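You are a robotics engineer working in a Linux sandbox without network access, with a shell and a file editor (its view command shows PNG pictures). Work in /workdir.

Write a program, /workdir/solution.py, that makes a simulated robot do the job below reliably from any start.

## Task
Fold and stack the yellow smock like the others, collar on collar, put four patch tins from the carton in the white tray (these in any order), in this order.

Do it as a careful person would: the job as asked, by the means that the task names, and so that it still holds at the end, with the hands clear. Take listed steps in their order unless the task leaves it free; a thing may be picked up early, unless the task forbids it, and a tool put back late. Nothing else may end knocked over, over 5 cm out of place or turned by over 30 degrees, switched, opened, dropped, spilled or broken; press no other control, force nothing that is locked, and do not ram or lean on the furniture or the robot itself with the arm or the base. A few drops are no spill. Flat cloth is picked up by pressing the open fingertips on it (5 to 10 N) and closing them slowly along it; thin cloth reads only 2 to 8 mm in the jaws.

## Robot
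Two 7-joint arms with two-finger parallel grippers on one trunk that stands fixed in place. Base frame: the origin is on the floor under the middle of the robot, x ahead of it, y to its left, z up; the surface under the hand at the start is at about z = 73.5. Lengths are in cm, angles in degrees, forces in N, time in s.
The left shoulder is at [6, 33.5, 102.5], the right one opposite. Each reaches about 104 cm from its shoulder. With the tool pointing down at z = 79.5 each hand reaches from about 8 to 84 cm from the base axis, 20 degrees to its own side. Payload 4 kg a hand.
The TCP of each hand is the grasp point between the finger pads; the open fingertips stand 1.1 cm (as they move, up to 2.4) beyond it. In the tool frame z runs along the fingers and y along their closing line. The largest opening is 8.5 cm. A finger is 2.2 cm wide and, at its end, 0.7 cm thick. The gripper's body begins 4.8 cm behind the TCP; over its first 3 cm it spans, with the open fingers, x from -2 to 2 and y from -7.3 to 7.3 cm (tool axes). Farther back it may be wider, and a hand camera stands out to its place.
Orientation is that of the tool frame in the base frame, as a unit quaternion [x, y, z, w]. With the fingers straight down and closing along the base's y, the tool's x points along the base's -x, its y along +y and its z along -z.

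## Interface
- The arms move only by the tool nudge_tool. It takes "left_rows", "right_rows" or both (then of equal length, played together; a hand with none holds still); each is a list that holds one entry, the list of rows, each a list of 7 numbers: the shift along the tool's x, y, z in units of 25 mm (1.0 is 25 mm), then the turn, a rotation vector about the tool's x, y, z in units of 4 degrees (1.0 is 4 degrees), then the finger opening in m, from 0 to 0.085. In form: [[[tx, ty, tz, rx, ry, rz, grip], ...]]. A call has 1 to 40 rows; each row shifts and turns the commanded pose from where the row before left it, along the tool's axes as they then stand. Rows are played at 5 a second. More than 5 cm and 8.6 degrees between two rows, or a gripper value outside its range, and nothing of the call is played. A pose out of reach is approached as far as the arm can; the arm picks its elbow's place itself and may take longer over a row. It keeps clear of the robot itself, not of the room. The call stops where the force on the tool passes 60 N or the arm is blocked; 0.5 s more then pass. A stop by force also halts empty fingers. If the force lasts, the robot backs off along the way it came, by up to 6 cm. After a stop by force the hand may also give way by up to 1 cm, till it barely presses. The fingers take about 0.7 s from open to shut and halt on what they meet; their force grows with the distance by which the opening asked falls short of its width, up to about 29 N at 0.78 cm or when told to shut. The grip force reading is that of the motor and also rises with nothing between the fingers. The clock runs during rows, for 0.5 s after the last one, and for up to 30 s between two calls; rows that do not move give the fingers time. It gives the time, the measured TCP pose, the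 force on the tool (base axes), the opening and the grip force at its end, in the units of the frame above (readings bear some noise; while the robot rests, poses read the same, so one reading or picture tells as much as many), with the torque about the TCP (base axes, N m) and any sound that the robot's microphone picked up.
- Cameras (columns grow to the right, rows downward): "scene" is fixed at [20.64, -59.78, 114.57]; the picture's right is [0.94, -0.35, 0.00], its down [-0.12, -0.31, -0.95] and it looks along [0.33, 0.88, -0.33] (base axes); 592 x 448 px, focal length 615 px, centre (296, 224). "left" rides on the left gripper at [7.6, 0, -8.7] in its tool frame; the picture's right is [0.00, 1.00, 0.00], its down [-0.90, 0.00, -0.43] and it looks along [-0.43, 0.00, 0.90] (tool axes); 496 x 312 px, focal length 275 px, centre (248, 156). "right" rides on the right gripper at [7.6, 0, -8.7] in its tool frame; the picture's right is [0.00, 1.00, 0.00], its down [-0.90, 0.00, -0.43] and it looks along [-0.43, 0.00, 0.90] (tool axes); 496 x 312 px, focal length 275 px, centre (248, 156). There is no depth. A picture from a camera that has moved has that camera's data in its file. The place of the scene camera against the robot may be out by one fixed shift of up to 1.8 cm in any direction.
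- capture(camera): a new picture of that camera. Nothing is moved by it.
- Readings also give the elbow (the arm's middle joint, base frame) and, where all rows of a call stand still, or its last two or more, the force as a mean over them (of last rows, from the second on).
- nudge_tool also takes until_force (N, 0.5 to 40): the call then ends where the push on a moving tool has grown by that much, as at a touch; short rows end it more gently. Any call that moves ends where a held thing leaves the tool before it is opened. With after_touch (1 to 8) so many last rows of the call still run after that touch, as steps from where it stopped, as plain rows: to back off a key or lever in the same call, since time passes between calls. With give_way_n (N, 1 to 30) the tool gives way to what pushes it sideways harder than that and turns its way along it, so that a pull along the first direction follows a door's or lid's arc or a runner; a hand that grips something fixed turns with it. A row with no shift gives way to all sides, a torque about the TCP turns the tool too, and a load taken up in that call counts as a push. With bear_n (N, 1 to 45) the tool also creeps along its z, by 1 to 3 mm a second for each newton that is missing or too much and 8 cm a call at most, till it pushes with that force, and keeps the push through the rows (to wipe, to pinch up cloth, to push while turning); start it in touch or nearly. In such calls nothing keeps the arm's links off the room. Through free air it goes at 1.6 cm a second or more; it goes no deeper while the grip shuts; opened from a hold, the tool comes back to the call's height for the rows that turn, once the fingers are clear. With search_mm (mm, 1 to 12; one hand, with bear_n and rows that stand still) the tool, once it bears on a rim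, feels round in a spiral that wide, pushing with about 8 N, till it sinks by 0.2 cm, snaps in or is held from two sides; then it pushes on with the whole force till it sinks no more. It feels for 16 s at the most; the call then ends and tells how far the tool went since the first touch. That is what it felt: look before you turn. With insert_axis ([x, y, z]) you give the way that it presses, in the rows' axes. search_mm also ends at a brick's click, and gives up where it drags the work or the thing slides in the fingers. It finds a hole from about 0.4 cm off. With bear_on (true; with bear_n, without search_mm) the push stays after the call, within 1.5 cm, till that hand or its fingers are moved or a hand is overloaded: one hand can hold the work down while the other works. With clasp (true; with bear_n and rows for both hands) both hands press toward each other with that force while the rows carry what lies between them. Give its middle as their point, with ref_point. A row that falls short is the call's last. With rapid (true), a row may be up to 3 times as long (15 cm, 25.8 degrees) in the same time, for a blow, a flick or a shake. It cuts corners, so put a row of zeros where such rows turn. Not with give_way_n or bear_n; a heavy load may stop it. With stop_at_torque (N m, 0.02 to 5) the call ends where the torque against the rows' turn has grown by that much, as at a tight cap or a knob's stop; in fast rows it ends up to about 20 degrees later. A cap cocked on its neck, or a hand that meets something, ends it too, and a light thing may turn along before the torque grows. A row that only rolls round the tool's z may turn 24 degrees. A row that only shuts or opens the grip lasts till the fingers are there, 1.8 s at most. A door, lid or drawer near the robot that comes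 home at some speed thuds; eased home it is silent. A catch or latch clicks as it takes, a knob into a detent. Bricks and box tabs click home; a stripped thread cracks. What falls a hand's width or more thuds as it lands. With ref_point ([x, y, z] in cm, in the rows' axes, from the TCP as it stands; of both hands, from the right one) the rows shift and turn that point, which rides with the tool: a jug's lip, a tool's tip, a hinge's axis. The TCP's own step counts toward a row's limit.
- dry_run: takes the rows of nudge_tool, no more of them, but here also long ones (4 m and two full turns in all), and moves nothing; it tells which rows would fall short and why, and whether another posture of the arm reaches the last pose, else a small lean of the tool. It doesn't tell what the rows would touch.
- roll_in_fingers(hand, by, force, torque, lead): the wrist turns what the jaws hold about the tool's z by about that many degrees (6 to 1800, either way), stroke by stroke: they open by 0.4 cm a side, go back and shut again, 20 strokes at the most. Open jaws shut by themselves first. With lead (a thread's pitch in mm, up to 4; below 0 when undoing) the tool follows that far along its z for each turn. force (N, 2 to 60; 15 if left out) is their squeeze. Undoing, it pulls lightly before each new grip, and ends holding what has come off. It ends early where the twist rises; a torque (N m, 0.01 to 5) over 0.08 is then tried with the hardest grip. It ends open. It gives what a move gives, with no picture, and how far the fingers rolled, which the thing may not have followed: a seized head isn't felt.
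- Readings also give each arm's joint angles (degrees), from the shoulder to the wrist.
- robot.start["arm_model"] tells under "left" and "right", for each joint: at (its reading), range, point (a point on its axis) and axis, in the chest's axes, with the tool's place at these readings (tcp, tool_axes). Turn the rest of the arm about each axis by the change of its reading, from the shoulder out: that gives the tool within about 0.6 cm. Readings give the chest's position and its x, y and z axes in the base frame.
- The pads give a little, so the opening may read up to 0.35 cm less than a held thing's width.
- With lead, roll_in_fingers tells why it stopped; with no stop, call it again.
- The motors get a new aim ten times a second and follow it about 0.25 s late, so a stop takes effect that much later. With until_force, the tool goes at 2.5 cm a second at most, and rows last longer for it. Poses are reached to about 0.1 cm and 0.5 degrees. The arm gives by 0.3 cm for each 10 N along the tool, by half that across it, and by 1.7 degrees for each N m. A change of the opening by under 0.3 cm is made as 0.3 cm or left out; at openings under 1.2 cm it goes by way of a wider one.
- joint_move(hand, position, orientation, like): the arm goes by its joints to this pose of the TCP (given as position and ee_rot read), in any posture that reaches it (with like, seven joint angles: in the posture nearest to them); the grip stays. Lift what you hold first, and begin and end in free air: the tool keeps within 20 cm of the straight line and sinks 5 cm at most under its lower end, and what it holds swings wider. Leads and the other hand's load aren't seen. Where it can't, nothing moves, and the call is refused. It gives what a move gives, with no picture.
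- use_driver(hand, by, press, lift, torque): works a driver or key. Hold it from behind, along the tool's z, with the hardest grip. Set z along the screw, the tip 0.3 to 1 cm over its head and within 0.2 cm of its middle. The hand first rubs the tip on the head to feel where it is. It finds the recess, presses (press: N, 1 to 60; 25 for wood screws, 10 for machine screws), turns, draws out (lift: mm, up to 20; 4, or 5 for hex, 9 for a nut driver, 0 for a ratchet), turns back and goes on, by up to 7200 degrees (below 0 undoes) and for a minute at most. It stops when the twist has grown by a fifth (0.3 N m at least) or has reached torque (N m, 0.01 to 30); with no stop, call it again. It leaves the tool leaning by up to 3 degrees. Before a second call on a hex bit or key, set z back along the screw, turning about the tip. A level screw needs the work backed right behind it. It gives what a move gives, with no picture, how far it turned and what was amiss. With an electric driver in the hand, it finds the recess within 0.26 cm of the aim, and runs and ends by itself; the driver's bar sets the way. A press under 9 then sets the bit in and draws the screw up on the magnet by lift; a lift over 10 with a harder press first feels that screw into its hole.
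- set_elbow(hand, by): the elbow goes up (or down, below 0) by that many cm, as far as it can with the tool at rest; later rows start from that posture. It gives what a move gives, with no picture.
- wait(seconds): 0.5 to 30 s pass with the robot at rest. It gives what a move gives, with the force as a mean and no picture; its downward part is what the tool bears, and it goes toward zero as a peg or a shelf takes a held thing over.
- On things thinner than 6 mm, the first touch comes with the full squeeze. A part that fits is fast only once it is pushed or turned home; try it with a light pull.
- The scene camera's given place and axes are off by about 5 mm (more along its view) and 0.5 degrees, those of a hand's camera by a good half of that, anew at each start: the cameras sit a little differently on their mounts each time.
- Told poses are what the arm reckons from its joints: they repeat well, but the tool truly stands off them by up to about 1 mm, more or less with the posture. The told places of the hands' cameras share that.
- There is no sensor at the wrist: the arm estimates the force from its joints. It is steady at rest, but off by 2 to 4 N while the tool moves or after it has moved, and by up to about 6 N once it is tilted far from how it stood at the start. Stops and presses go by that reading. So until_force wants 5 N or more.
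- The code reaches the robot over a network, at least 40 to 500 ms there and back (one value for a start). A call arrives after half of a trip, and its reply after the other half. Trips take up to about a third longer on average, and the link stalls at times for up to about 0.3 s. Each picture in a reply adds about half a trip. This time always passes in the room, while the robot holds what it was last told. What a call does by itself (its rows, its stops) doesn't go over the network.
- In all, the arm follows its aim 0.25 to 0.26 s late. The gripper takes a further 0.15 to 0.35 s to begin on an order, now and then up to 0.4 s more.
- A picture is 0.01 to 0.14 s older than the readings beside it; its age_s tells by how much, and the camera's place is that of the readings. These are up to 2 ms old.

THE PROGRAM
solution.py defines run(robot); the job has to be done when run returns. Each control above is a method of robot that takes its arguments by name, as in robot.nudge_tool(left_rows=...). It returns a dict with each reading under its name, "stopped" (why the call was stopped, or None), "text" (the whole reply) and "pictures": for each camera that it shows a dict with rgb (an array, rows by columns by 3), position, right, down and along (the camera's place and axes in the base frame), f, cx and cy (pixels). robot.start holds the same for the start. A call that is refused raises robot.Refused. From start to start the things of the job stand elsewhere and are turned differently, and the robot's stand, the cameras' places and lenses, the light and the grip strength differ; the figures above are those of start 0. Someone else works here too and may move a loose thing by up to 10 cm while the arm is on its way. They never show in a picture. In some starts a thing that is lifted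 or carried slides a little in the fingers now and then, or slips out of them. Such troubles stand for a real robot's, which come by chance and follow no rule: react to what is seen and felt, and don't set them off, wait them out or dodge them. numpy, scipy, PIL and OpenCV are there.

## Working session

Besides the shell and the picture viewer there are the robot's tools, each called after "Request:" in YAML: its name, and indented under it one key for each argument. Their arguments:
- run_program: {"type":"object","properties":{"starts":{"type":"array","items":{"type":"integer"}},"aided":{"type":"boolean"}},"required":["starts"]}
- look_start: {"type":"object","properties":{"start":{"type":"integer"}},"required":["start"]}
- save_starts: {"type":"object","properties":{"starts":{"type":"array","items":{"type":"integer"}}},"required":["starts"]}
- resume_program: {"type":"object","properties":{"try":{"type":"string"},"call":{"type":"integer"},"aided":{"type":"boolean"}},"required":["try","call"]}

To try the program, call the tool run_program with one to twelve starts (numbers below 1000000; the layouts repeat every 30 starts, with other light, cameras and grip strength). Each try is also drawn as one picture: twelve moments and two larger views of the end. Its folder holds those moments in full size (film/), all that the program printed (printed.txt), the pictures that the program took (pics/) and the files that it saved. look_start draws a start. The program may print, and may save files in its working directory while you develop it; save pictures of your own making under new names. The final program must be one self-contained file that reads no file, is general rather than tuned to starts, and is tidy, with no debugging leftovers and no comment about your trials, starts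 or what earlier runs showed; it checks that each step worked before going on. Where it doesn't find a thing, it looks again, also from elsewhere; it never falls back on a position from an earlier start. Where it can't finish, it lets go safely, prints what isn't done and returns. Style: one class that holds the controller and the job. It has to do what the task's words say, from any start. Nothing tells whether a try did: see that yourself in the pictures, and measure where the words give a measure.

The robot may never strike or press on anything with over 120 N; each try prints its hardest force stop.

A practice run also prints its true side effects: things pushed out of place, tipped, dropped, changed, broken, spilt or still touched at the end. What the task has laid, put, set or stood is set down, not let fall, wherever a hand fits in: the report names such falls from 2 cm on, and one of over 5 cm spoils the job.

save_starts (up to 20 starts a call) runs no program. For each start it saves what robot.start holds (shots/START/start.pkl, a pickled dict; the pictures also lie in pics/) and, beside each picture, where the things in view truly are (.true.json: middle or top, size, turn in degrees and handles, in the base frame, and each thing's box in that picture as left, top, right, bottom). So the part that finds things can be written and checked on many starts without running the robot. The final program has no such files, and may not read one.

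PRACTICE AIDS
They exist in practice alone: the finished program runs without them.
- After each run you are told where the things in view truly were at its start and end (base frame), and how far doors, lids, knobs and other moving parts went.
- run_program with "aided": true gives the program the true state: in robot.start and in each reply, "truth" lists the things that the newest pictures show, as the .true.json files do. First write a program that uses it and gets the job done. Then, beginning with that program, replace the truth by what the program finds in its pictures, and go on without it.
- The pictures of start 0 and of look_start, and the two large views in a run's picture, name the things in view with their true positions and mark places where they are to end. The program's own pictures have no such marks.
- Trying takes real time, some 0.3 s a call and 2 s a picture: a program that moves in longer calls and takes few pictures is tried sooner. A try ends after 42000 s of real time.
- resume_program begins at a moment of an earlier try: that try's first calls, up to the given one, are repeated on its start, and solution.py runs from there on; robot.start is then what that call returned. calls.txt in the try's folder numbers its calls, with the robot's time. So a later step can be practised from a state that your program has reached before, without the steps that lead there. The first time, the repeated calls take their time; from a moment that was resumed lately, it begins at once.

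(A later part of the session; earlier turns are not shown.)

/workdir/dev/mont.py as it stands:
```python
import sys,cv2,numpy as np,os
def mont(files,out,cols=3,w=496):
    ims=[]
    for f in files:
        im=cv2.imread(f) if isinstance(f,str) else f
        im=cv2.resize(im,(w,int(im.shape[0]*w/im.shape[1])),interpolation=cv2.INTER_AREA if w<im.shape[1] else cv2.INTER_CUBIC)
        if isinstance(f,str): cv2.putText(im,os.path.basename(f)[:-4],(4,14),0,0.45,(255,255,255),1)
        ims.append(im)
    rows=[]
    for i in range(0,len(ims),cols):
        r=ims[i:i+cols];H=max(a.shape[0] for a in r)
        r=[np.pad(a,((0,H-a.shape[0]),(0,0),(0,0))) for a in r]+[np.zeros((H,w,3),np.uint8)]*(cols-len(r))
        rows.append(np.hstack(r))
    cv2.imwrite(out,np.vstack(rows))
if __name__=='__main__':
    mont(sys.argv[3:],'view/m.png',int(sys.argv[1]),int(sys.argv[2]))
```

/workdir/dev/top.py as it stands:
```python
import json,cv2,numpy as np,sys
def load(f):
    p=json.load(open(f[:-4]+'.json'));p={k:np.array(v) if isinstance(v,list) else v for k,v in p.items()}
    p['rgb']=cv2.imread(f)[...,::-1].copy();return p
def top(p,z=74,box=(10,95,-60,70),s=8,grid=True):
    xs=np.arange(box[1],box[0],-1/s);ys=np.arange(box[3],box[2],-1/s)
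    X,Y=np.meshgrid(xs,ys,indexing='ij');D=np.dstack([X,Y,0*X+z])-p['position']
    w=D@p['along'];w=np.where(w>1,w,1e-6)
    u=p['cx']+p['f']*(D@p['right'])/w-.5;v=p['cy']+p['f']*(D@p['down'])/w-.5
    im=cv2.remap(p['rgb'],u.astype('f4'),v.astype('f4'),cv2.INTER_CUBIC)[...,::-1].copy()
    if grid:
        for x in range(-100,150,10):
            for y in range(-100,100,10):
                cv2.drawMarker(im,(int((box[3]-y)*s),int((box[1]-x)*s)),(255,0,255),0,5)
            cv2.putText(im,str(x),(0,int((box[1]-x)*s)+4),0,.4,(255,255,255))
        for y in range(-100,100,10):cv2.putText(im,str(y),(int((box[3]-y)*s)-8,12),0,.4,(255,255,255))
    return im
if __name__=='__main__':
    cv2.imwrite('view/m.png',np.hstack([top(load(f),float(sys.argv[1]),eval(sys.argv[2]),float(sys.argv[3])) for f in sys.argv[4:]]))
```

Request:
run_program:
  starts: [240,241,242,243,244,245,246,247,248,249,250,251]

```text
start 240: the program ran to its end; ended at 279 s after 133 calls; force stops 0; side effects: none; picture: runs/023_start240/film.png
truly, at the start (base frame, cm): yellow rain smock middle [51.0, -7.1, 73.9], its own corners (two of the hem, then the upper outer ends) [[26.1, 12.6, 74.2], [24.1, -23.1, 74.7], [61.8, -34.9, 74.5], [64.9, 19.4, 74.5]], the middle of its top edge [73.3, -8.3, 73.7], 100% lying open; patch tin middle [75.4, 35.1, 75.2], turned 61.0 degrees; white tray top [65.3, 57.9, 73.9], turned -90.0 degrees; patch tin middle [64.3, 30.1, 75.2], turned 84.0 degrees; patch tin middle [72.1, 26.9, 75.2], turned 38.0 degrees; patch tin middle [67.7, 38.3, 75.2], turned 107.0 degrees; folded rain smock middle [39.2, 44.9, 79.6], turned -97.0 degrees; folded rain smock middle [40.0, 45.5, 77.5], turned -96.0 degrees; folded rain smock middle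 [39.0, 44.9, 75.6], turned -98.0 degrees; brown work board middle [39.4, 44.9, 74.0], turned -97.0 degrees; order tray middle [65.3, 57.9, 75.0], turned -90.0 degrees; carton middle [69.9, 32.6, 74.2], turned 68.0 degrees
truly, at the end (base frame, cm): yellow rain smock middle [38.0, 44.9, 81.8], its own corners (two of the hem, then the upper outer ends) [[48.3, 45.4, 81.5], [47.7, 37.4, 81.5], [42.5, 47.7, 82.2], [43.9, 40.7, 81.1]], the middle of its top edge [50.7, 42.9, 80.7], 31% lying open; patch tin middle [61.5, 61.4, 75.2], turned 80.0 degrees; white tray top [65.3, 57.9, 73.9], turned -90.0 degrees; patch tin middle [69.3, 61.1, 75.2], turned 32.0 degrees; patch tin middle [68.8, 54.9, 75.2], turned 119.0 degrees; patch tin middle [62.8, 54.7, 75.2], turned 46.0 degrees; carton middle [69.9, 32.6, 74.2], turned 68.0 degrees; folded rain smock middle [39.2, 44.9, 79.6], turned -97.0 degrees; smock tub middle [64.1, -50.4, 77.0], turned -88.0 degrees; folded rain smock middle [40.0, 45.5, 77.5], turned -96.0 degrees; folded rain smock middle [38.9, 44.9, 75.6], turned -98.0 degrees; brown work board middle [39.4, 44.9, 74.0], turned -97.0 degrees; order tray middle [65.3, 57.9, 75.0], turned -90.0 degrees

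start 241: the program ran to its end; ended at 265 s after 129 calls; force stops 0; side effects: none; picture: runs/023_start241/film.png
truly, at the start (base frame, cm): yellow rain smock middle [51.0, -12.0, 73.9], its own corners (two of the hem, then the upper outer ends) [[24.5, 5.3, 74.2], [25.6, -30.4, 74.7], [64.3, -38.7, 74.5], [62.4, 15.6, 74.5]], the middle of its top edge [73.4, -11.2, 73.7], 100% lying open; patch tin middle [68.9, 29.4, 75.2], turned -149.0 degrees; white tray top [74.0, 47.4, 73.9], turned -89.0 degrees; patch tin middle [71.9, 17.6, 75.2], turned -80.0 degrees; patch tin middle [64.6, 21.7, 75.2], turned -126.0 degrees; patch tin middle [76.2, 25.3, 75.2], turned -103.0 degrees; folded rain smock middle [35.8, 30.1, 79.6], turned -89.0 degrees; folded rain smock middle [36.0, 31.1, 77.5], turned -89.0 degrees; folded rain smock middle [35.6, 30.1, 75.6], turned -90.0 degrees; brown work board middle [36.0, 30.1, 74.0], turned -90.0 degrees; carton middle [70.4, 23.5, 74.2], turned -119.0 degrees; order tray middle [74.0, 47.4, 75.0], turned -89.0 degrees
truly, at the end (base frame, cm): yellow rain smock middle [34.6, 31.0, 81.9], its own corners (two of the hem, then the upper outer ends) [[46.2, 35.3, 81.5], [45.1, 24.0, 81.9], [39.3, 32.5, 82.2], [41.0, 27.7, 81.2]], the middle of its top edge [47.3, 31.7, 81.2], 30% lying open; patch tin middle [78.0, 50.8, 75.2], turned -153.0 degrees; white tray top [74.0, 47.4, 73.9], turned -89.0 degrees; patch tin middle [70.1, 50.6, 75.2], turned -115.0 degrees; patch tin middle [77.4, 44.2, 75.2], turned -73.0 degrees; patch tin middle [71.6, 43.7, 75.2], turned -105.0 degrees; carton middle [70.4, 23.5, 74.2], turned -119.0 degrees; folded rain smock middle [35.8, 30.1, 79.6], turned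 -89.0 degrees; smock tub middle [64.5, -53.4, 77.0], turned -91.0 degrees; folded rain smock middle [36.0, 31.1, 77.5], turned -89.0 degrees; folded rain smock middle [35.5, 30.1, 75.6], turned -90.0 degrees; brown work board middle [36.0, 30.1, 74.0], turned -90.0 degrees; order tray middle [74.0, 47.4, 75.0], turned -89.0 degrees

start 242: the program ran to its end; ended at 276 s after 133 calls; force stops 0; side effects: none; picture: runs/023_start242/film.png
truly, at the start (base frame, cm): yellow rain smock middle [51.0, -2.0, 73.9], its own corners (two of the hem, then the upper outer ends) [[25.2, 16.3, 74.2], [24.9, -19.4, 74.7], [63.1, -29.3, 74.5], [63.5, 25.1, 74.5]], the middle of its top edge [73.4, -2.2, 73.7], 100% lying open; patch tin middle [74.3, 26.4, 75.2], turned -49.0 degrees; white tray top [64.3, 60.4, 73.9], turned -102.0 degrees; patch tin middle [79.9, 32.7, 75.2], turned -3.0 degrees; patch tin middle [73.3, 38.5, 75.2], turned -26.0 degrees; patch tin middle [67.7, 32.3, 75.2], turned -72.0 degrees; order tray middle [64.3, 60.4, 75.0], turned -102.0 degrees; folded rain smock middle [36.2, 37.7, 79.6], turned -86.0 degrees; folded rain smock middle [36.2, 39.0, 77.5], turned -86.0 degrees; folded rain smock middle [36.0, 37.7, 75.6], turned -87.0 degrees; brown work board middle [36.4, 37.8, 74.0], turned -86.0 degrees; carton middle [73.8, 32.5, 74.2], turned -42.0 degrees
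truly, at the end (base frame, cm): yellow rain smock middle [34.9, 38.3, 81.9], its own corners (two of the hem, then the upper outer ends) [[45.6, 43.5, 81.7], [45.3, 36.6, 81.7], [40.3, 42.8, 82.2], [40.0, 33.5, 81.7]], the middle of its top edge [47.8, 38.7, 81.2], 30% lying open; patch tin middle [61.0, 64.7, 75.2], turned -43.0 degrees; white tray top [64.3, 60.4, 73.9], turned -102.0 degrees; patch tin middle [68.8, 63.1, 75.2], turned -85.0 degrees; patch tin middle [61.0, 56.7, 75.2], turned 66.0 degrees; patch tin middle [66.7, 57.9, 75.2], turned -17.0 degrees; carton middle [73.8, 32.6, 74.2], turned -41.0 degrees; folded rain smock middle [36.2, 37.7, 79.6], turned -86.0 degrees; smock tub middle [64.5, -45.9, 77.0], turned -92.0 degrees; folded rain smock middle [36.2, 39.0, 77.5], turned -86.0 degrees; folded rain smock middle [36.0, 37.7, 75.6], turned -87.0 degrees; brown work board middle [36.4, 37.8, 74.0], turned -86.0 degrees

start 243: the program ran to its end; ended at 335 s after 150 calls; force stops 0; side effects: none; picture: runs/023_start243/film.png
truly, at the start (base frame, cm): yellow rain smock middle [49.2, -17.0, 73.9], its own corners (two of the hem, then the upper outer ends) [[74.5, -35.9, 74.2], [75.6, -0.2, 74.7], [37.6, 10.6, 74.5], [36.0, -43.8, 74.5]], the middle of its top edge [26.8, -16.3, 73.7], 100% lying open; patch tin middle [69.8, 25.7, 75.2], turned -10.0 degrees; white tray top [68.1, 46.0, 73.9], turned -77.0 degrees; patch tin middle [66.0, 18.2, 75.2], turned -56.0 degrees; patch tin middle [73.9, 14.3, 75.2], turned -33.0 degrees; patch tin middle [77.6, 21.8, 75.2], turned 13.0 degrees; order tray middle [68.1, 46.0, 75.0], turned -77.0 degrees; folded rain smock middle [38.1, 25.5, 79.6], turned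 -89.0 degrees; folded rain smock middle [38.2, 26.6, 77.5], turned -88.0 degrees; folded rain smock middle [37.8, 25.5, 75.6], turned -90.0 degrees; brown work board middle [38.3, 25.6, 74.0], turned -89.0 degrees; carton middle [71.8, 20.0, 74.2], turned -26.0 degrees
truly, at the end (base frame, cm): yellow rain smock middle [37.0, 25.1, 81.8], its own corners (two of the hem, then the upper outer ends) [[47.4, 30.8, 81.6], [47.8, 21.7, 81.6], [42.3, 29.0, 81.1], [43.2, 23.5, 82.0]], the middle of its top edge [49.6, 24.3, 81.0], 31% lying open; patch tin middle [71.4, 49.7, 75.2], turned -17.0 degrees; white tray top [68.1, 46.0, 73.9], turned -77.0 degrees; patch tin middle [63.8, 47.9, 75.2], turned 3.0 degrees; patch tin middle [72.0, 43.5, 75.2], turned 9.0 degrees; patch tin middle [66.6, 42.2, 75.2], turned -47.0 degrees; carton middle [71.8, 20.0, 74.2], turned -26.0 degrees; folded rain smock middle [38.1, 25.5, 79.6], turned -89.0 degrees; folded rain smock middle [38.2, 26.6, 77.5], turned -88.0 degrees; folded rain smock middle [37.8, 25.5, 75.6], turned -90.0 degrees; brown work board middle [38.3, 25.6, 74.0], turned -89.0 degrees; smock tub middle [64.6, -58.3, 77.0], turned -93.0 degrees; order tray middle [68.1, 46.0, 75.0], turned -77.0 degrees

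start 244: the program ran to its end; ended at 359 s after 130 calls; force stops 0; side effects: none; picture: runs/023_start244/film.png
truly, at the start (base frame, cm): yellow rain smock middle [49.2, -12.0, 73.9], its own corners (two of the hem, then the upper outer ends) [[74.8, -30.5, 74.2], [75.4, 5.2, 74.7], [37.2, 15.3, 74.5], [36.4, -39.0, 74.5]], the middle of its top edge [26.8, -11.7, 73.7], 100% lying open; patch tin middle [73.3, 15.8, 75.2], turned 169.0 degrees; white tray top [70.1, 51.1, 73.9], turned -76.0 degrees; patch tin middle [69.2, 27.3, 75.2], turned 146.0 degrees; patch tin middle [65.4, 19.8, 75.2], turned -168.0 degrees; patch tin middle [77.1, 23.3, 75.2], turned 123.0 degrees; folded rain smock middle [38.5, 32.9, 79.6], turned -89.0 degrees; folded rain smock middle [38.7, 33.9, 77.5], turned -89.0 degrees; folded rain smock middle [38.3, 32.9, 75.6], turned -90.0 degrees; brown work board middle [38.7, 33.0, 74.0], turned -90.0 degrees; order tray middle [70.1, 51.1, 75.0], turned -76.0 degrees; carton middle [71.3, 21.5, 74.2], turned 153.0 degrees
truly, at the end (base frame, cm): yellow rain smock middle [36.6, 33.4, 81.8], its own corners (two of the hem, then the upper outer ends) [[48.6, 36.9, 81.6], [47.5, 29.6, 81.7], [42.1, 36.4, 81.1], [40.2, 29.7, 81.9]], the middle of its top edge [48.9, 33.8, 81.6], 29% lying open; patch tin middle [73.0, 55.1, 75.2], turned 143.0 degrees; white tray top [70.1, 51.1, 73.9], turned -76.0 degrees; patch tin middle [65.5, 53.2, 75.2], turned 116.0 degrees; patch tin middle [73.7, 47.6, 75.2], turned 172.0 degrees; patch tin middle [68.3, 47.0, 75.2], turned 160.0 degrees; carton middle [71.3, 21.6, 74.2], turned 153.0 degrees; folded rain smock middle [38.5, 32.9, 79.6], turned -89.0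 degrees; smock tub middle [64.2, -53.1, 77.0], turned -87.0 degrees; folded rain smock middle [38.7, 33.9, 77.5], turned -89.0 degrees; folded rain smock middle [38.2, 32.9, 75.6], turned -90.0 degrees; brown work board middle [38.7, 33.0, 74.0], turned -90.0 degrees

start 245: the program ran to its end; ended at 363 s after 134 calls; force stops 0; side effects: none; picture: runs/023_start245/film.png
truly, at the start (base frame, cm): yellow rain smock middle [49.2, -17.1, 73.9], its own corners (two of the hem, then the upper outer ends) [[76.5, -33.1, 74.2], [73.6, 2.6, 74.7], [34.6, 9.0, 74.5], [39.1, -45.2, 74.5]], the middle of its top edge [26.9, -18.9, 73.7], 100% lying open; patch tin middle [61.6, 20.1, 75.2], turned 85.0 degrees; white tray top [66.3, 47.3, 73.9], turned -75.0 degrees; patch tin middle [72.6, 25.4, 75.2], turned 62.0 degrees; patch tin middle [69.5, 17.1, 75.2], turned 39.0 degrees; patch tin middle [64.7, 28.4, 75.2], turned 108.0 degrees; folded rain smock middle [37.4, 27.3, 79.6], turned -88.0 degrees; folded rain smock middle [37.4, 28.5, 77.5], turned -87.0 degrees; folded rain smock middle [37.1, 27.3, 75.6], turned -88.0 degrees; brown work board middle [37.6, 27.4, 74.0], turned -88.0 degrees; order tray middle [66.3, 47.3, 75.0], turned -75.0 degrees; carton middle [67.1, 22.7, 74.2], turned 69.0 degrees
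truly, at the end (base frame, cm): yellow rain smock middle [36.6, 27.3, 81.9], its own corners (two of the hem, then the upper outer ends) [[48.6, 36.2, 82.0], [47.8, 24.4, 81.6], [41.3, 31.4, 81.1], [40.2, 23.1, 82.2]], the middle of its top edge [49.0, 28.6, 81.2], 29% lying open; patch tin middle [69.4, 51.3, 75.2], turned 136.0 degrees; white tray top [66.3, 47.3, 73.9], turned -75.0 degrees; patch tin middle [61.8, 49.4, 75.2], turned 87.0 degrees; patch tin middle [70.2, 44.6, 75.2], turned 152.0 degrees; patch tin middle [64.9, 44.2, 75.2], turned 26.0 degrees; carton middle [67.1, 22.8, 74.2], turned 69.0 degrees; folded rain smock middle [37.4, 27.3, 79.6], turned -88.0 degrees; folded rain smock middle [37.4, 28.5, 77.5], turned -87.0 degrees; folded rain smock middle [37.1, 27.3, 75.6], turned -88.0 degrees; brown work board middle [37.6, 27.4, 74.0], turned -88.0 degrees; smock tub middle [64.7, -60.4, 77.0], turned -90.0 degrees; order tray middle [66.3, 47.3, 75.0], turned -75.0 degrees

start 246: the program ran to its end; ended at 326 s after 134 calls; force stops 0; side effects: none; picture: runs/023_start246/film.png
truly, at the start (base frame, cm): yellow rain smock middle [49.2, -17.0, 73.9], its own corners (two of the hem, then the upper outer ends) [[75.2, -35.1, 74.2], [75.0, 0.7, 74.7], [36.7, 10.1, 74.5], [36.9, -44.3, 74.5]], the middle of its top edge [26.8, -17.1, 73.7], 100% lying open; patch tin middle [75.2, 18.4, 75.2], turned -5.0 degrees; white tray top [68.9, 49.9, 73.9], turned -108.0 degrees; patch tin middle [74.9, 26.8, 75.2], turned 41.0 degrees; patch tin middle [66.1, 26.5, 75.2], turned 18.0 degrees; patch tin middle [66.4, 18.1, 75.2], turned -28.0 degrees; order tray middle [68.9, 49.9, 75.0], turned -108.0 degrees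; folded rain smock middle [40.1, 25.1, 79.6], turned -90.0 degrees; folded rain smock middle [40.3, 26.1, 77.5], turned -89.0 degrees; folded rain smock middle [39.9, 25.1, 75.6], turned -91.0 degrees; brown work board middle [40.3, 25.2, 74.0], turned -90.0 degrees; carton middle [70.7, 22.5, 74.2], turned 2.0 degrees
truly, at the end (base frame, cm): yellow rain smock middle [38.9, 24.7, 82.3], its own corners (two of the hem, then the upper outer ends) [[47.2, 23.2, 80.9], [48.7, 21.1, 81.0], [48.5, 25.8, 81.5], [45.6, 22.6, 82.7]], the middle of its top edge [51.9, 26.8, 80.7], 29% lying open; patch tin middle [66.3, 54.7, 75.2], turned 23.0 degrees; white tray top [68.9, 49.9, 73.9], turned -108.0 degrees; patch tin middle [74.0, 52.3, 75.2], turned 55.0 degrees; patch tin middle [64.1, 48.4, 75.2], turned -38.0 degrees; patch tin middle [71.6, 46.0, 75.2], turned -16.0 degrees; carton middle [70.7, 22.5, 74.2], turned 2.0 degrees; folded rain smock middle [40.1, 25.1, 79.6], turned -90.0 degrees; folded rain smock middle [40.3, 26.1, 77.5], turned -89.0 degrees; folded rain smock middle [39.8, 25.1, 75.6], turned -91.0 degrees; brown work board middle [40.3, 25.2, 74.0], turned -90.0 degrees; smock tub middle [64.9, -57.3, 77.0], turned -89.0 degrees; order tray middle [68.9, 49.9, 75.0], turned -108.0 degrees

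start 247: the program ran to its end; ended at 346 s after 145 calls; force stops 0; side effects: none; picture: runs/023_start247/film.png
truly, at the start (base frame, cm): yellow rain smock middle [51.0, -16.9, 73.9], its own corners (two of the hem, then the upper outer ends) [[23.9, -0.5, 74.2], [26.2, -36.2, 74.7], [65.1, -43.2, 74.5], [61.5, 11.0, 74.5]], the middle of its top edge [73.3, -15.5, 73.7], 100% lying open; patch tin middle [78.1, 28.8, 75.2], turned 66.0 degrees; white tray top [69.9, 47.6, 73.9], turned -81.0 degrees; patch tin middle [81.8, 21.3, 75.2], turned 20.0 degrees; patch tin middle [70.2, 24.9, 75.2], turned 43.0 degrees; patch tin middle [74.0, 17.4, 75.2], turned -3.0 degrees; folded rain smock middle [38.2, 28.5, 79.6], turned -84.0 degrees; folded rain smock middle [38.1, 29.7, 77.5], turned -83.0 degrees; order tray middle [69.9, 47.6, 75.0], turned -81.0 degrees; folded rain smock middle [37.9, 28.4, 75.6], turned -85.0 degrees; brown work board middle [38.4, 28.5, 74.0], turned -84.0 degrees; carton middle [76.0, 23.1, 74.2], turned 27.0 degrees
truly, at the end (base frame, cm): yellow rain smock middle [37.3, 28.1, 81.8], its own corners (two of the hem, then the upper outer ends) [[47.4, 32.7, 81.7], [47.9, 25.2, 81.6], [43.4, 31.7, 82.3], [43.0, 23.2, 81.5]], the middle of its top edge [50.1, 29.9, 80.8], 29% lying open; patch tin middle [65.6, 50.3, 75.2], turned 82.0 degrees; white tray top [69.9, 47.6, 73.9], turned -81.0 degrees; patch tin middle [73.4, 51.4, 75.2], turned 59.0 degrees; patch tin middle [68.0, 43.7, 75.2], turned -17.0 degrees; patch tin middle [73.7, 44.9, 75.2], turned 52.0 degrees; carton middle [76.0, 23.1, 74.2], turned 27.0 degrees; folded rain smock middle [38.1, 28.5, 79.6], turned -84.0 degrees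; folded rain smock middle [38.0, 29.7, 77.5], turned -83.0 degrees; folded rain smock middle [37.9, 28.4, 75.6], turned -85.0 degrees; brown work board middle [38.4, 28.5, 74.0], turned -84.0 degrees; smock tub middle [66.2, -59.3, 77.0], turned -90.0 degrees; order tray middle [69.9, 47.6, 75.0], turned -81.0 degrees

start 248: the program ran to its end; ended at 331 s after 134 calls; force stops 0; side effects: none; picture: runs/023_start248/film.png
truly, at the start (base frame, cm): yellow rain smock middle [49.2, -22.0, 73.9], its own corners (two of the hem, then the upper outer ends) [[75.2, -40.1, 74.2], [75.0, -4.3, 74.7], [36.7, 5.1, 74.5], [36.9, -49.2, 74.5]], the middle of its top edge [26.8, -22.1, 73.7], 100% lying open; patch tin middle [68.2, 17.4, 75.2], turned 45.0 degrees; white tray top [69.7, 43.7, 73.9], turned -87.0 degrees; patch tin middle [72.2, 10.1, 75.2], turned -1.0 degrees; patch tin middle [75.9, 21.6, 75.2], turned 68.0 degrees; patch tin middle [79.9, 14.3, 75.2], turned 22.0 degrees; folded rain smock middle [38.3, 26.6, 79.6], turned -80.0 degrees; folded rain smock middle [38.1, 27.6, 77.5], turned -79.0 degrees; folded rain smock middle [38.1, 26.6, 75.6], turned -81.0 degrees; brown work board middle [38.5, 26.7, 74.0], turned -80.0 degrees; order tray middle [69.7, 43.7, 75.0], turned -87.0 degrees; carton middle [74.0, 15.8, 74.2], turned 29.0 degrees
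truly, at the end (base frame, cm): yellow rain smock middle [36.9, 26.8, 81.9], its own corners (two of the hem, then the upper outer ends) [[45.8, 34.1, 81.8], [47.3, 27.0, 81.7], [42.0, 31.2, 81.1], [41.3, 23.4, 82.4]], the middle of its top edge [49.7, 28.0, 80.8], 30% lying open; patch tin middle [65.7, 47.4, 75.2], turned 79.0 degrees; white tray top [69.7, 43.7, 73.9], turned -87.0 degrees; patch tin middle [73.7, 47.7, 75.2], turned 60.0 degrees; patch tin middle [66.1, 40.7, 75.2], turned 36.0 degrees; patch tin middle [74.0, 41.0, 75.2], turned 17.0 degrees; carton middle [74.1, 15.9, 74.2], turned 29.0 degrees; folded rain smock middle [38.3, 26.6, 79.6], turned -80.0 degrees; folded rain smock middle [38.1, 27.6, 77.5], turned -79.0 degrees; folded rain smock middle [38.0, 26.6, 75.6], turned -81.0 degrees; brown work board middle [38.5, 26.7, 74.0], turned -80.0 degrees

start 249: the program ran to its end; ended at 292 s after 130 calls; force stops 0; side effects: none; picture: runs/023_start249/film.png
truly, at the start (base frame, cm): yellow rain smock middle [49.2, -12.0, 73.9], its own corners (two of the hem, then the upper outer ends) [[74.9, -30.4, 74.2], [75.3, 5.3, 74.7], [37.1, 15.3, 74.5], [36.5, -39.1, 74.5]], the middle of its top edge [26.8, -11.8, 73.7], 100% lying open; patch tin middle [75.0, 30.9, 75.2], turned -64.0 degrees; white tray top [67.1, 53.3, 73.9], turned -113.0 degrees; patch tin middle [66.7, 29.4, 75.2], turned -110.0 degrees; patch tin middle [76.6, 22.3, 75.2], turned -41.0 degrees; patch tin middle [68.3, 20.8, 75.2], turned -87.0 degrees; folded rain smock middle [39.2, 35.3, 79.6], turned -86.0 degrees; folded rain smock middle [39.1, 36.6, 77.5], turned -85.0 degrees; folded rain smock middle [38.9, 35.3, 75.6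], turned -87.0 degrees; brown work board middle [39.4, 35.4, 74.0], turned -86.0 degrees; carton middle [71.6, 25.8, 74.2], turned -80.0 degrees; order tray middle [67.1, 53.3, 75.0], turned -113.0 degrees
truly, at the end (base frame, cm): yellow rain smock middle [37.8, 34.9, 81.8], its own corners (two of the hem, then the upper outer ends) [[48.0, 41.2, 81.6], [47.8, 32.7, 81.6], [44.4, 38.1, 81.1], [42.6, 32.9, 82.2]], the middle of its top edge [50.7, 34.7, 80.7], 31% lying open; patch tin middle [64.9, 57.5, 75.2], turned -65.0 degrees; white tray top [67.1, 53.3, 73.9], turned -113.0 degrees; patch tin middle [72.1, 54.5, 75.2], turned -108.0 degrees; patch tin middle [63.1, 49.2, 75.2], turned 37.0 degrees; patch tin middle [69.0, 49.2, 75.2], turned -58.0 degrees; carton middle [71.6, 25.8, 74.2], turned -80.0 degrees; folded rain smock middle [39.2, 35.3, 79.6], turned -86.0 degrees; folded rain smock middle [39.1, 36.6, 77.5], turned -85.0 degrees; folded rain smock middle [38.9, 35.3, 75.6], turned -87.0 degrees; smock tub middle [66.1, -55.5, 77.0], turned -90.0 degrees; brown work board middle [39.4, 35.4, 74.0], turned -86.0 degrees; order tray middle [67.1, 53.3, 75.0], turned -113.0 degrees

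start 250: the program ran to its end; ended at 282 s after 133 calls; force stops 0; side effects: none; picture: runs/023_start250/film.png
truly, at the start (base frame, cm): yellow rain smock middle [51.0, -16.9, 73.9], its own corners (two of the hem, then the upper outer ends) [[23.8, -0.8, 74.2], [26.4, -36.4, 74.7], [65.4, -43.1, 74.5], [61.3, 11.1, 74.5]], the middle of its top edge [73.3, -15.2, 73.7], 100% lying open; patch tin middle [65.3, 17.8, 75.2], turned 75.0 degrees; white tray top [70.2, 49.8, 73.9], turned -101.0 degrees; patch tin middle [69.8, 25.3, 75.2], turned 98.0 degrees; patch tin middle [77.0, 21.1, 75.2], turned 52.0 degrees; patch tin middle [72.5, 13.5, 75.2], turned 29.0 degrees; folded rain smock middle [37.6, 31.4, 79.6], turned -94.0 degrees; folded rain smock middle [38.5, 32.0, 77.5], turned -93.0 degrees; folded rain smock middle [37.4, 31.4, 75.6], turned -95.0 degrees; brown work board middle [37.8, 31.4, 74.0], turned -94.0 degrees; carton middle [71.2, 19.4, 74.2], turned 59.0 degrees; order tray middle [70.2, 49.8, 75.0], turned -101.0 degrees
truly, at the end (base frame, cm): yellow rain smock middle [36.3, 31.6, 81.8], its own corners (two of the hem, then the upper outer ends) [[47.6, 33.8, 81.6], [47.3, 25.6, 81.7], [40.9, 35.5, 82.3], [42.6, 26.8, 81.6]], the middle of its top edge [48.8, 30.0, 81.3], 28% lying open; patch tin middle [67.2, 53.2, 75.2], turned 90.0 degrees; white tray top [70.2, 49.7, 73.9], turned -101.0 degrees; patch tin middle [74.7, 51.8, 75.2], turned 22.0 degrees; patch tin middle [71.7, 45.1, 75.2], turned 146.0 degrees; patch tin middle [66.6, 46.5, 75.2], turned 70.0 degrees; carton middle [71.2, 19.4, 74.2], turned 59.0 degrees; folded rain smock middle [37.6, 31.4, 79.6], turned -94.0 degrees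; folded rain smock middle [38.5, 32.0, 77.5], turned -93.0 degrees; smock tub middle [65.0, -60.0, 77.0], turned -90.0 degrees; folded rain smock middle [37.4, 31.4, 75.6], turned -95.0 degrees; brown work board middle [37.8, 31.4, 74.0], turned -94.0 degrees

start 251: the program ran to its end; ended at 354 s after 134 calls; force stops 0; side effects: none; picture: runs/023_start251/film.png
truly, at the start (base frame, cm): yellow rain smock middle [49.2, -17.0, 73.9], its own corners (two of the hem, then the upper outer ends) [[75.5, -34.6, 74.2], [74.7, 1.2, 74.7], [36.1, 9.8, 74.5], [37.5, -44.5, 74.5]], the middle of its top edge [26.8, -17.6, 73.7], 100% lying open; patch tin middle [78.7, 19.0, 75.2], turned 53.0 degrees; white tray top [70.9, 46.6, 73.9], turned -99.0 degrees; patch tin middle [74.3, 11.4, 75.2], turned 30.0 degrees; patch tin middle [67.0, 15.6, 75.2], turned 76.0 degrees; patch tin middle [71.4, 23.2, 75.2], turned 99.0 degrees; order tray middle [70.9, 46.6, 75.0], turned -99.0 degrees; folded rain smock middle [37.9, 27.9, 79.6], turned -87.0 degrees; folded rain smock middle [37.8, 29.1, 77.5], turned -86.0 degrees; folded rain smock middle [37.6, 27.9, 75.6], turned -88.0 degrees; brown work board middle [38.1, 27.9, 74.0], turned -87.0 degrees; carton middle [72.9, 17.3, 74.2], turned 60.0 degrees
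truly, at the end (base frame, cm): yellow rain smock middle [36.4, 27.7, 81.8], its own corners (two of the hem, then the upper outer ends) [[47.9, 33.3, 81.6], [46.3, 24.3, 81.7], [42.7, 29.3, 81.1], [40.8, 23.9, 82.2]], the middle of its top edge [49.2, 28.8, 81.1], 30% lying open; patch tin middle [67.5, 50.4, 75.2], turned 114.0 degrees; white tray top [70.9, 46.6, 73.9], turned -99.0 degrees; patch tin middle [75.3, 49.1, 75.2], turned 30.0 degrees; patch tin middle [73.3, 43.0, 75.2], turned 124.0 degrees; patch tin middle [66.5, 43.6, 75.2], turned 39.0 degrees; carton middle [72.9, 17.3, 74.2], turned 60.0 degrees; folded rain smock middle [37.8, 27.9, 79.6], turned -87.0 degrees; folded rain smock middle [37.8, 29.1, 77.5], turned -86.0 degrees; smock tub middle [66.4, -57.0, 77.0], turned -91.0 degrees; folded rain smock middle [37.6, 27.9, 75.6], turned -88.0 degrees; brown work board middle [38.1, 27.9, 74.0], turned -87.0 degrees
```

```bash
cd /workdir; python3 dev/piles.py 023 240 241 242 243 244 245 246 247 248 249 250 251; cat runs/023_start*/printed.txt; grep -il "thud\|left the" runs/023_start*/calls.txt; cat dev/piles.py
```

```text
240 u -13.6 13.7 v -11.8 12.0 size [27.3 23.8] typ v [-10.8  11.6]
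241 u -13.6 13.1 v -11.2 12.8 size [26.7 24. ] typ v [-11.1  11.4]
242 u -13.5 13.0 v -10.8 12.5 size [26.5 23.3] typ v [-10.6  11.8]
243 u -12.7 13.3 v -12.4 11.7 size [26.  24.2] typ v [-11.6  11. ]
244 u -15.4 12.4 v -11.5 12.3 size [27.8 23.9] typ v [-10.9  11.8]
245 u -12.9 14.0 v -11.3 12.3 size [26.9 23.6] typ v [-11.1  11.2]
246 u -13.1 12.9 v -11.6 13.2 size [26.  24.8] typ v [-10.4  11.8]
247 u -12.5 13.7 v -11.9 11.4 size [26.2 23.2] typ v [-11.4  11. ]
248 u -14.6 13.1 v -11.0 12.5 size [27.7 23.5] typ v [-10.7  11.9]
249 u -13.4 13.1 v -13.0 11.2 size [26.5 24.2] typ v [-12.   10.8]
250 u -14.1 12.4 v -11.7 11.2 size [26.5 22.9] typ v [-11.4  11. ]
251 u -14.5 12.4 v -12.4 11.8 size [26.9 24.2] typ v [-11.3  11.3]
# top views of the stacked smock with the true pile outline (cyan) and +2.5 cm (red)
import sys;sys.path[:0]=['/workdir/dev']
import cv2,glob,numpy as np,json,os
from top import load
from mont import mont
import main as S
j=S.Job.__new__(S.Job)
run=sys.argv[1];A=[]
for s in sys.argv[2:]:
    d=f'runs/{run}_start{s}/pics/'
    T=[x for f in glob.glob(f'shots/{int(s)%30}/**/*.true.json',recursive=True) for x in json.load(open(f))['things'] if x['name']=='folded rain smock']
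    p=max(T,key=lambda x:x['centre'][2]);F=S.Frame(p['centre'][:2],p['yaw']+90)
    r=sorted(glob.glob(d+'*_right.png'))[-1][-13:-10]
    L=[load(f) for f in sorted(glob.glob(d+'*_left.png')) if f[-12:-9]>r][:5]
    ALL=L=[q for q in L if q['position'][2]>117.5 and q['position'][0]<63]
    sc=9;R=19;us=np.arange(R,-R,-1/sc);U,V=np.meshgrid(us,us,indexing='ij');W=np.insert(F.world(np.dstack([U,V])),2,82.3,axis=2)
    im=np.zeros(U.shape+(3,),'u1');best=np.zeros(U.shape)
    for q in L:
        px=j.pixels(q,W);w=(cv2.remap(j.unhidden(q),*px,1)>.99)/np.linalg.norm(W-q['position'],axis=2)
        im[w>best]=cv2.remap(q['rgb'],*px,cv2.INTER_CUBIC)[...,::-1][w>best];best=np.maximum(best,w)
    m=j.cloths(ALL,82.6);m=min(m,key=lambda m:np.linalg.norm(S.GRID[m].mean(0)-F.origin)) if m else None
    for e,c in((0,(255,255,0)),(2.5,(0,0,255))):
        cv2.rectangle(im,(int((R-11.45-e)*sc),int((R-12.85-e)*sc)),(int((R+11.45+e)*sc),int((R+12.85+e)*sc)),c,1)
    cv2.putText(im,str(s),(4,14),0,.5,(255,255,255))
    if m is not None:
        c=F.local(S.GRID[m]);print(s,'u',c[:,0].min().round(1),c[:,0].max().round(1),'v',c[:,1].min().round(1),c[:,1].max().round(1),'size',np.ptp(c,axis=0).round(1),'typ v',np.round(j.span(c,1,-9,7),1))
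    A.append(im)
mont(A,'view/m.png',4,342)
```

View /workdir/view/m.png

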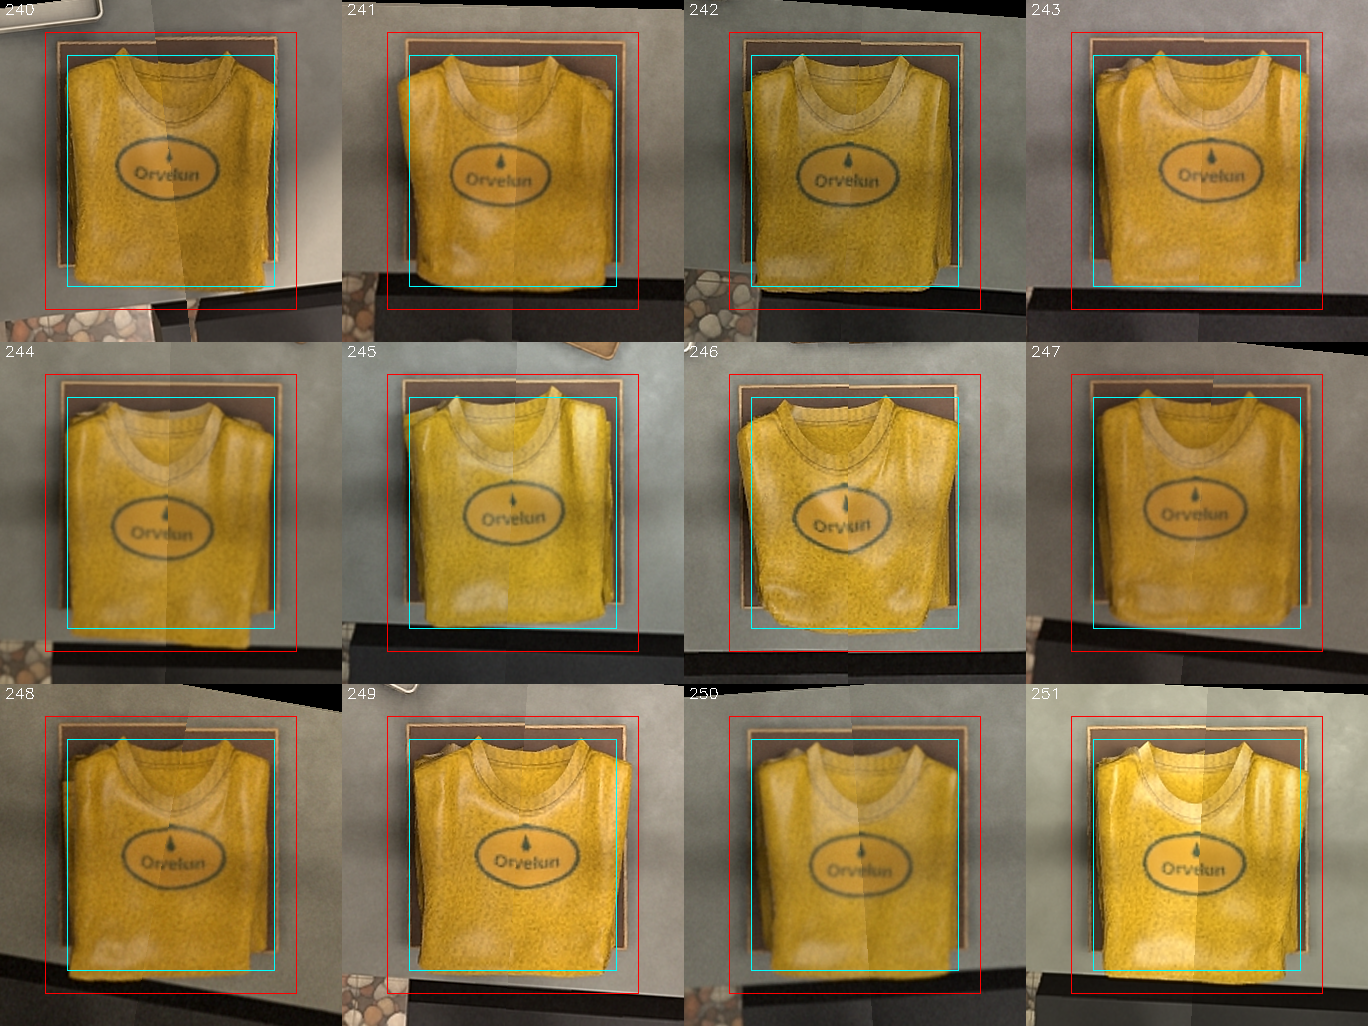

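```bash
cd /workdir; ls runs/023_start246/film; cat dev/stages.py | head -30; for s in 243 247 246 244; do echo; echo $s; awk '{printf "%s:%s%s ",$1,substr($4,1,1),""}' runs/023_start$s/calls.txt; done; python3 dev/edges.py 023 240 241 242 244 245 246 248 249 250 251
```

```text
00_0s.png
01_25s.png
02_48s.png
03_68s.png
04_97s.png
05_120s.png
06_149s.png
07_178s.png
08_211s.png
09_237s.png
10_282s.png
11_326s.png
import sys;sys.path[:0]=['/workdir/dev']
import cv2,glob,numpy as np
from mont import mont
import main as S
from top import load
j=S.Job.__new__(S.Job)
run=sys.argv[1];A=[]
for s in sys.argv[2:]:
    fs=sorted(glob.glob(f'runs/{run}_start{s}/pics/*_right.png'))[1:];P=[(int(f[-13:-10]),load(f)) for f in fs]
    G=[]
    for n,p in P:
        if p['position'][2]<108:continue
        if G and n-G[-1][-1][0]<5:G[-1].append((n,p))
        else:G.append([(n,p)])
    for g in G[-2:]:
        c,seen=j.top_view([p for _,p in g],74.2);m=j.cloths([p for _,p in g],74.2);y=S.GRID[m[0]].mean(0)[1] if m else -15
        k=int((y+65)/.25);im=np.clip(c[28:284,max(0,k-100):k+100],0,255).astype('u1')[::-1,::-1,::-1].copy();im=cv2.resize(im,None,fx=1.6,fy=1.6);cv2.putText(im,f'{s} {g[0][0]}',(4,14),0,.5,(255,255,255));A.append(im)
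mont(A,'view/m.png',min(len(A),6),250 if len(A)>4 else 340)

243
1:n 2:j 3:j 4:n 5:c 6:n 7:c 8:n 9:c 10:n 11:c 12:n 13:c 14:n 15:c 16:n 17:c 18:n 19:c 20:j 21:j 22:c 23:c 24:n 25:n 26:n 27:n 28:n 29:n 30:n 31:n 32:n 33:j 34:c 35:n 36:c 37:j 38:j 39:c 40:c 41:n 42:n 43:n 44:n 45:n 46:n 47:n 48:n 49:n 50:c 51:n 52:c 53:j 54:j 55:c 56:c 57:n 58:n 59:n 60:n 61:n 62:n 63:n 64:n 65:n 66:c 67:n 68:c 69:n 70:c 71:j 72:j 73:c 74:c 75:n 76:n 77:n 78:n 79:n 80:n 81:n 82:n 83:n 84:n 85:n 86:c 87:n 88:c 89:n 90:c 91:n 92:c 93:n 94:c 95:n 96:n 97:n 98:n 99:n 100:n 101:n 102:n 103:n 104:c 105:n 106:c 107:n 108:c 109:n 110:n 111:n 112:n 113:n 114:n 115:n 116:n 117:n 118:c 119:n 120:c 121:n 122:c 123:n 124:n 125:n 126:n 127:n 128:n 129:n 130:n 131:n 132:c 133:n 134:c 135:n 136:c 137:n 138:n 139:n 140:n 141:n 142:n 143:n 144:n 145:n 146:c 147:n 148:c 149:n 150:n 
247
1:n 2:j 3:j 4:n 5:c 6:n 7:c 8:n 9:c 10:n 11:c 12:n 13:c 14:n 15:c 16:n 17:c 18:n 19:c 20:j 21:j 22:c 23:c 24:n 25:n 26:n 27:n 28:n 29:n 30:n 31:n 32:n 33:c 34:n 35:c 36:j 37:j 38:c 39:c 40:n 41:n 42:n 43:n 44:n 45:n 46:n 47:n 48:n 49:c 50:n 51:c 52:n 53:c 54:j 55:j 56:c 57:c 58:n 59:n 60:n 61:n 62:n 63:n 64:n 65:n 66:n 67:n 68:n 69:c 70:n 71:c 72:n 73:c 74:n 75:c 76:n 77:c 78:n 79:n 80:n 81:n 82:n 83:n 84:n 85:n 86:n 87:c 88:n 89:c 90:n 91:c 92:n 93:n 94:n 95:n 96:n 97:n 98:n 99:n 100:n 101:c 102:n 103:c 104:n 105:c 106:n 107:n 108:n 109:n 110:n 111:n 112:n 113:c 114:n 115:c 116:n 117:c 118:n 119:n 120:n 121:n 122:n 123:n 124:n 125:n 126:n 127:c 128:n 129:c 130:n 131:c 132:n 133:n 134:n 135:n 136:n 137:n 138:n 139:n 140:n 141:c 142:n 143:c 144:n 145:n 
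246
1:n 2:j 3:j 4:n 5:c 6:n 7:c 8:n 9:c 10:n 11:c 12:n 13:c 14:n 15:c 16:n 17:c 18:n 19:c 20:j 21:j 22:c 23:c 24:n 25:n 26:n 27:n 28:n 29:n 30:n 31:n 32:n 33:j 34:c 35:n 36:c 37:j 38:j 39:c 40:c 41:n 42:n 43:n 44:n 45:n 46:n 47:n 48:n 49:n 50:c 51:n 52:c 53:n 54:c 55:j 56:j 57:c 58:c 59:n 60:n 61:n 62:n 63:n 64:n 65:n 66:n 67:n 68:n 69:n 70:c 71:n 72:c 73:n 74:c 75:n 76:c 77:n 78:c 79:n 80:n 81:n 82:n 83:n 84:n 85:n 86:n 87:n 88:c 89:n 90:c 91:n 92:c 93:n 94:n 95:n 96:n 97:n 98:n 99:n 100:n 101:n 102:c 103:n 104:c 105:n 106:c 107:n 108:n 109:n 110:n 111:n 112:n 113:n 114:n 115:n 116:c 117:n 118:c 119:n 120:c 121:n 122:n 123:n 124:n 125:n 126:n 127:n 128:n 129:n 130:c 131:n 132:c 133:n 134:n 
244
1:n 2:j 3:j 4:n 5:c 6:n 7:c 8:n 9:c 10:n 11:c 12:n 13:c 14:n 15:c 16:j 17:j 18:c 19:c 20:n 21:n 22:n 23:n 24:n 25:n 26:n 27:n 28:n 29:j 30:c 31:n 32:c 33:j 34:j 35:c 36:c 37:n 38:n 39:n 40:n 41:n 42:n 43:n 44:n 45:n 46:c 47:n 48:c 49:n 50:c 51:j 52:j 53:c 54:c 55:n 56:n 57:n 58:n 59:n 60:n 61:n 62:n 63:n 64:n 65:n 66:c 67:n 68:c 69:n 70:c 71:n 72:c 73:n 74:c 75:n 76:n 77:n 78:n 79:n 80:n 81:n 82:n 83:n 84:c 85:n 86:c 87:n 88:c 89:n 90:n 91:n 92:n 93:n 94:n 95:n 96:n 97:n 98:c 99:n 100:c 101:n 102:c 103:n 104:n 105:n 106:n 107:n 108:n 109:n 110:n 111:n 112:c 113:n 114:c 115:n 116:c 117:n 118:n 119:n 120:n 121:n 122:n 123:n 124:n 125:n 126:c 127:n 128:c 129:n 130:n 240 - e1 [9.  8.5 8.3] drag [ 2.4 -0.6] -> e1 [ 9.   9.5 10.2] e2 [11.5 11.3 11.3 11.1 11.1] ang 0
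241 - e1 [8.1 8.  7.9] drag [4.4 0.2] -> e1 [9.3 9.3 9.8] e2 [10.7 11.  11.2 11.2 11.1] ang 7
242 - e1 [8.7 9.3 8.3] drag [ 3.1 -0.6] -> e1 [10.8 11.1 11.2] e2 [10.1  9.6  9.4  9.5  9.7] ang 6
244 T e1 [8.  7.4 7.4] drag [4.5 1.2] -> e1 [ 8.3  9.7 11.6] e2 [10.5 10.3 10.2 10.   9.9] ang -4
245 T e1 [8.9 8.3 8.2] drag [ 2.6 -0.6] -> e1 [ 9.3  9.5 10. ] e2 [11.1 10.8 10.6 10.4 10.4] ang -4
246 T e1 [6.  6.6 7.5] drag [5.  0.9] -> e1 [ 8.3  9.2 11.1] e2 [9.1 9.  9.1 9.3 9.9] ang -4
248 T e1 [8.8 8.3 8.1] drag [ 2.9 -0.3] -> e1 [9.7 9.7 9.9] e2 [10.3 10.3 10.4 10.3 10.2] ang -4
249 T e1 [9.2 8.6 8.3] drag [ 2.2 -0.7] -> e1 [ 9.6  9.9 10.3] e2 [11.3 11.3 11.4 11.3 10.9] ang -3
250 - e1 [8.9 8.5 8.3] drag [ 2.7 -0.7] -> e1 [ 8.7  9.6 10.4] e2 [10.5 10.4 10.3 10.1 10. ] ang 8
251 T e1 [8.4 7.6 7.5] drag [3.7 0.8] -> e1 [ 9.7 10.6 12. ] e2 [10.1  9.9  9.8  9.5  9.4] ang -4
```

View /workdir/runs/023_start246/film.png

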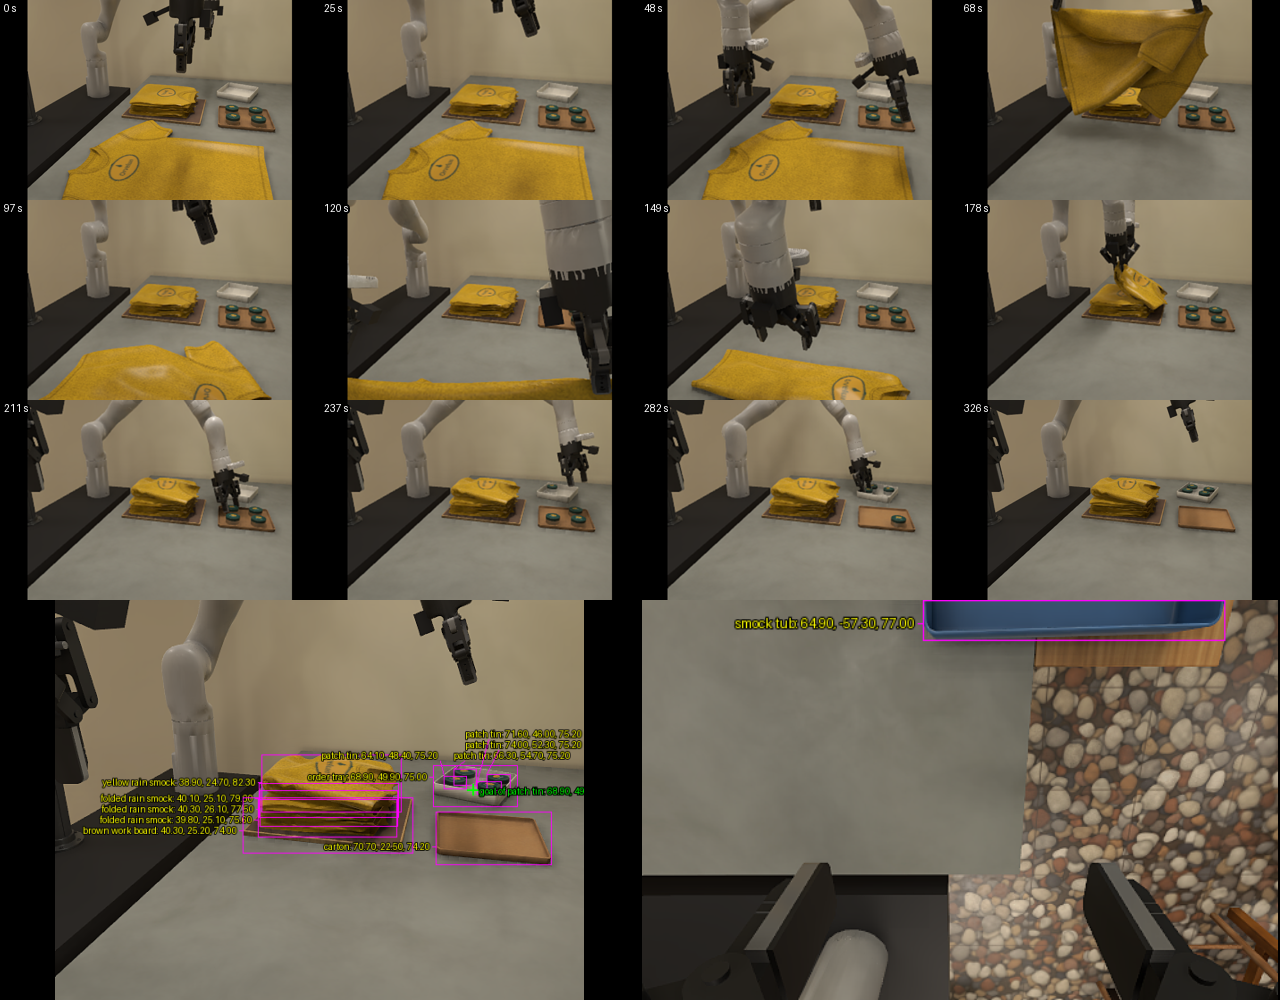

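```bash
cd /workdir; python3 dev/stages.py 023 246 244 251 248 245 249; cp view/m.png view/a.png; python3 - <<'Q'
import cv2,glob,sys
sys.path.insert(0,'dev')
from mont import mont
A=[]
for s in range(240,252):
    im=cv2.imread(sorted(glob.glob(f'runs/023_start{s}/film/*.png'))[-1])
    import numpy as np
    r,g,b=[im[...,i].astype(int) for i in (2,1,0)]
    m=(g-b>0.45*r)&(r>70)&(g>0.62*r);m[:100]=0
    n,l,st,c=cv2.connectedComponentsWithStats(cv2.morphologyEx(m.astype('u1'),cv2.MORPH_OPEN,np.ones((5,5))))
    x,y=c[1+st[1:,4].argmax()].astype(int);im=cv2.resize(im[max(0,y-65):y+65,max(0,x-105):x+105],(400,248),interpolation=cv2.INTER_CUBIC);cv2.putText(im,str(s),(4,14),0,.5,(255,255,255));A.append(im)
mont(A,'view/m.png',4,400)
Q
```

```text
(no output)
```

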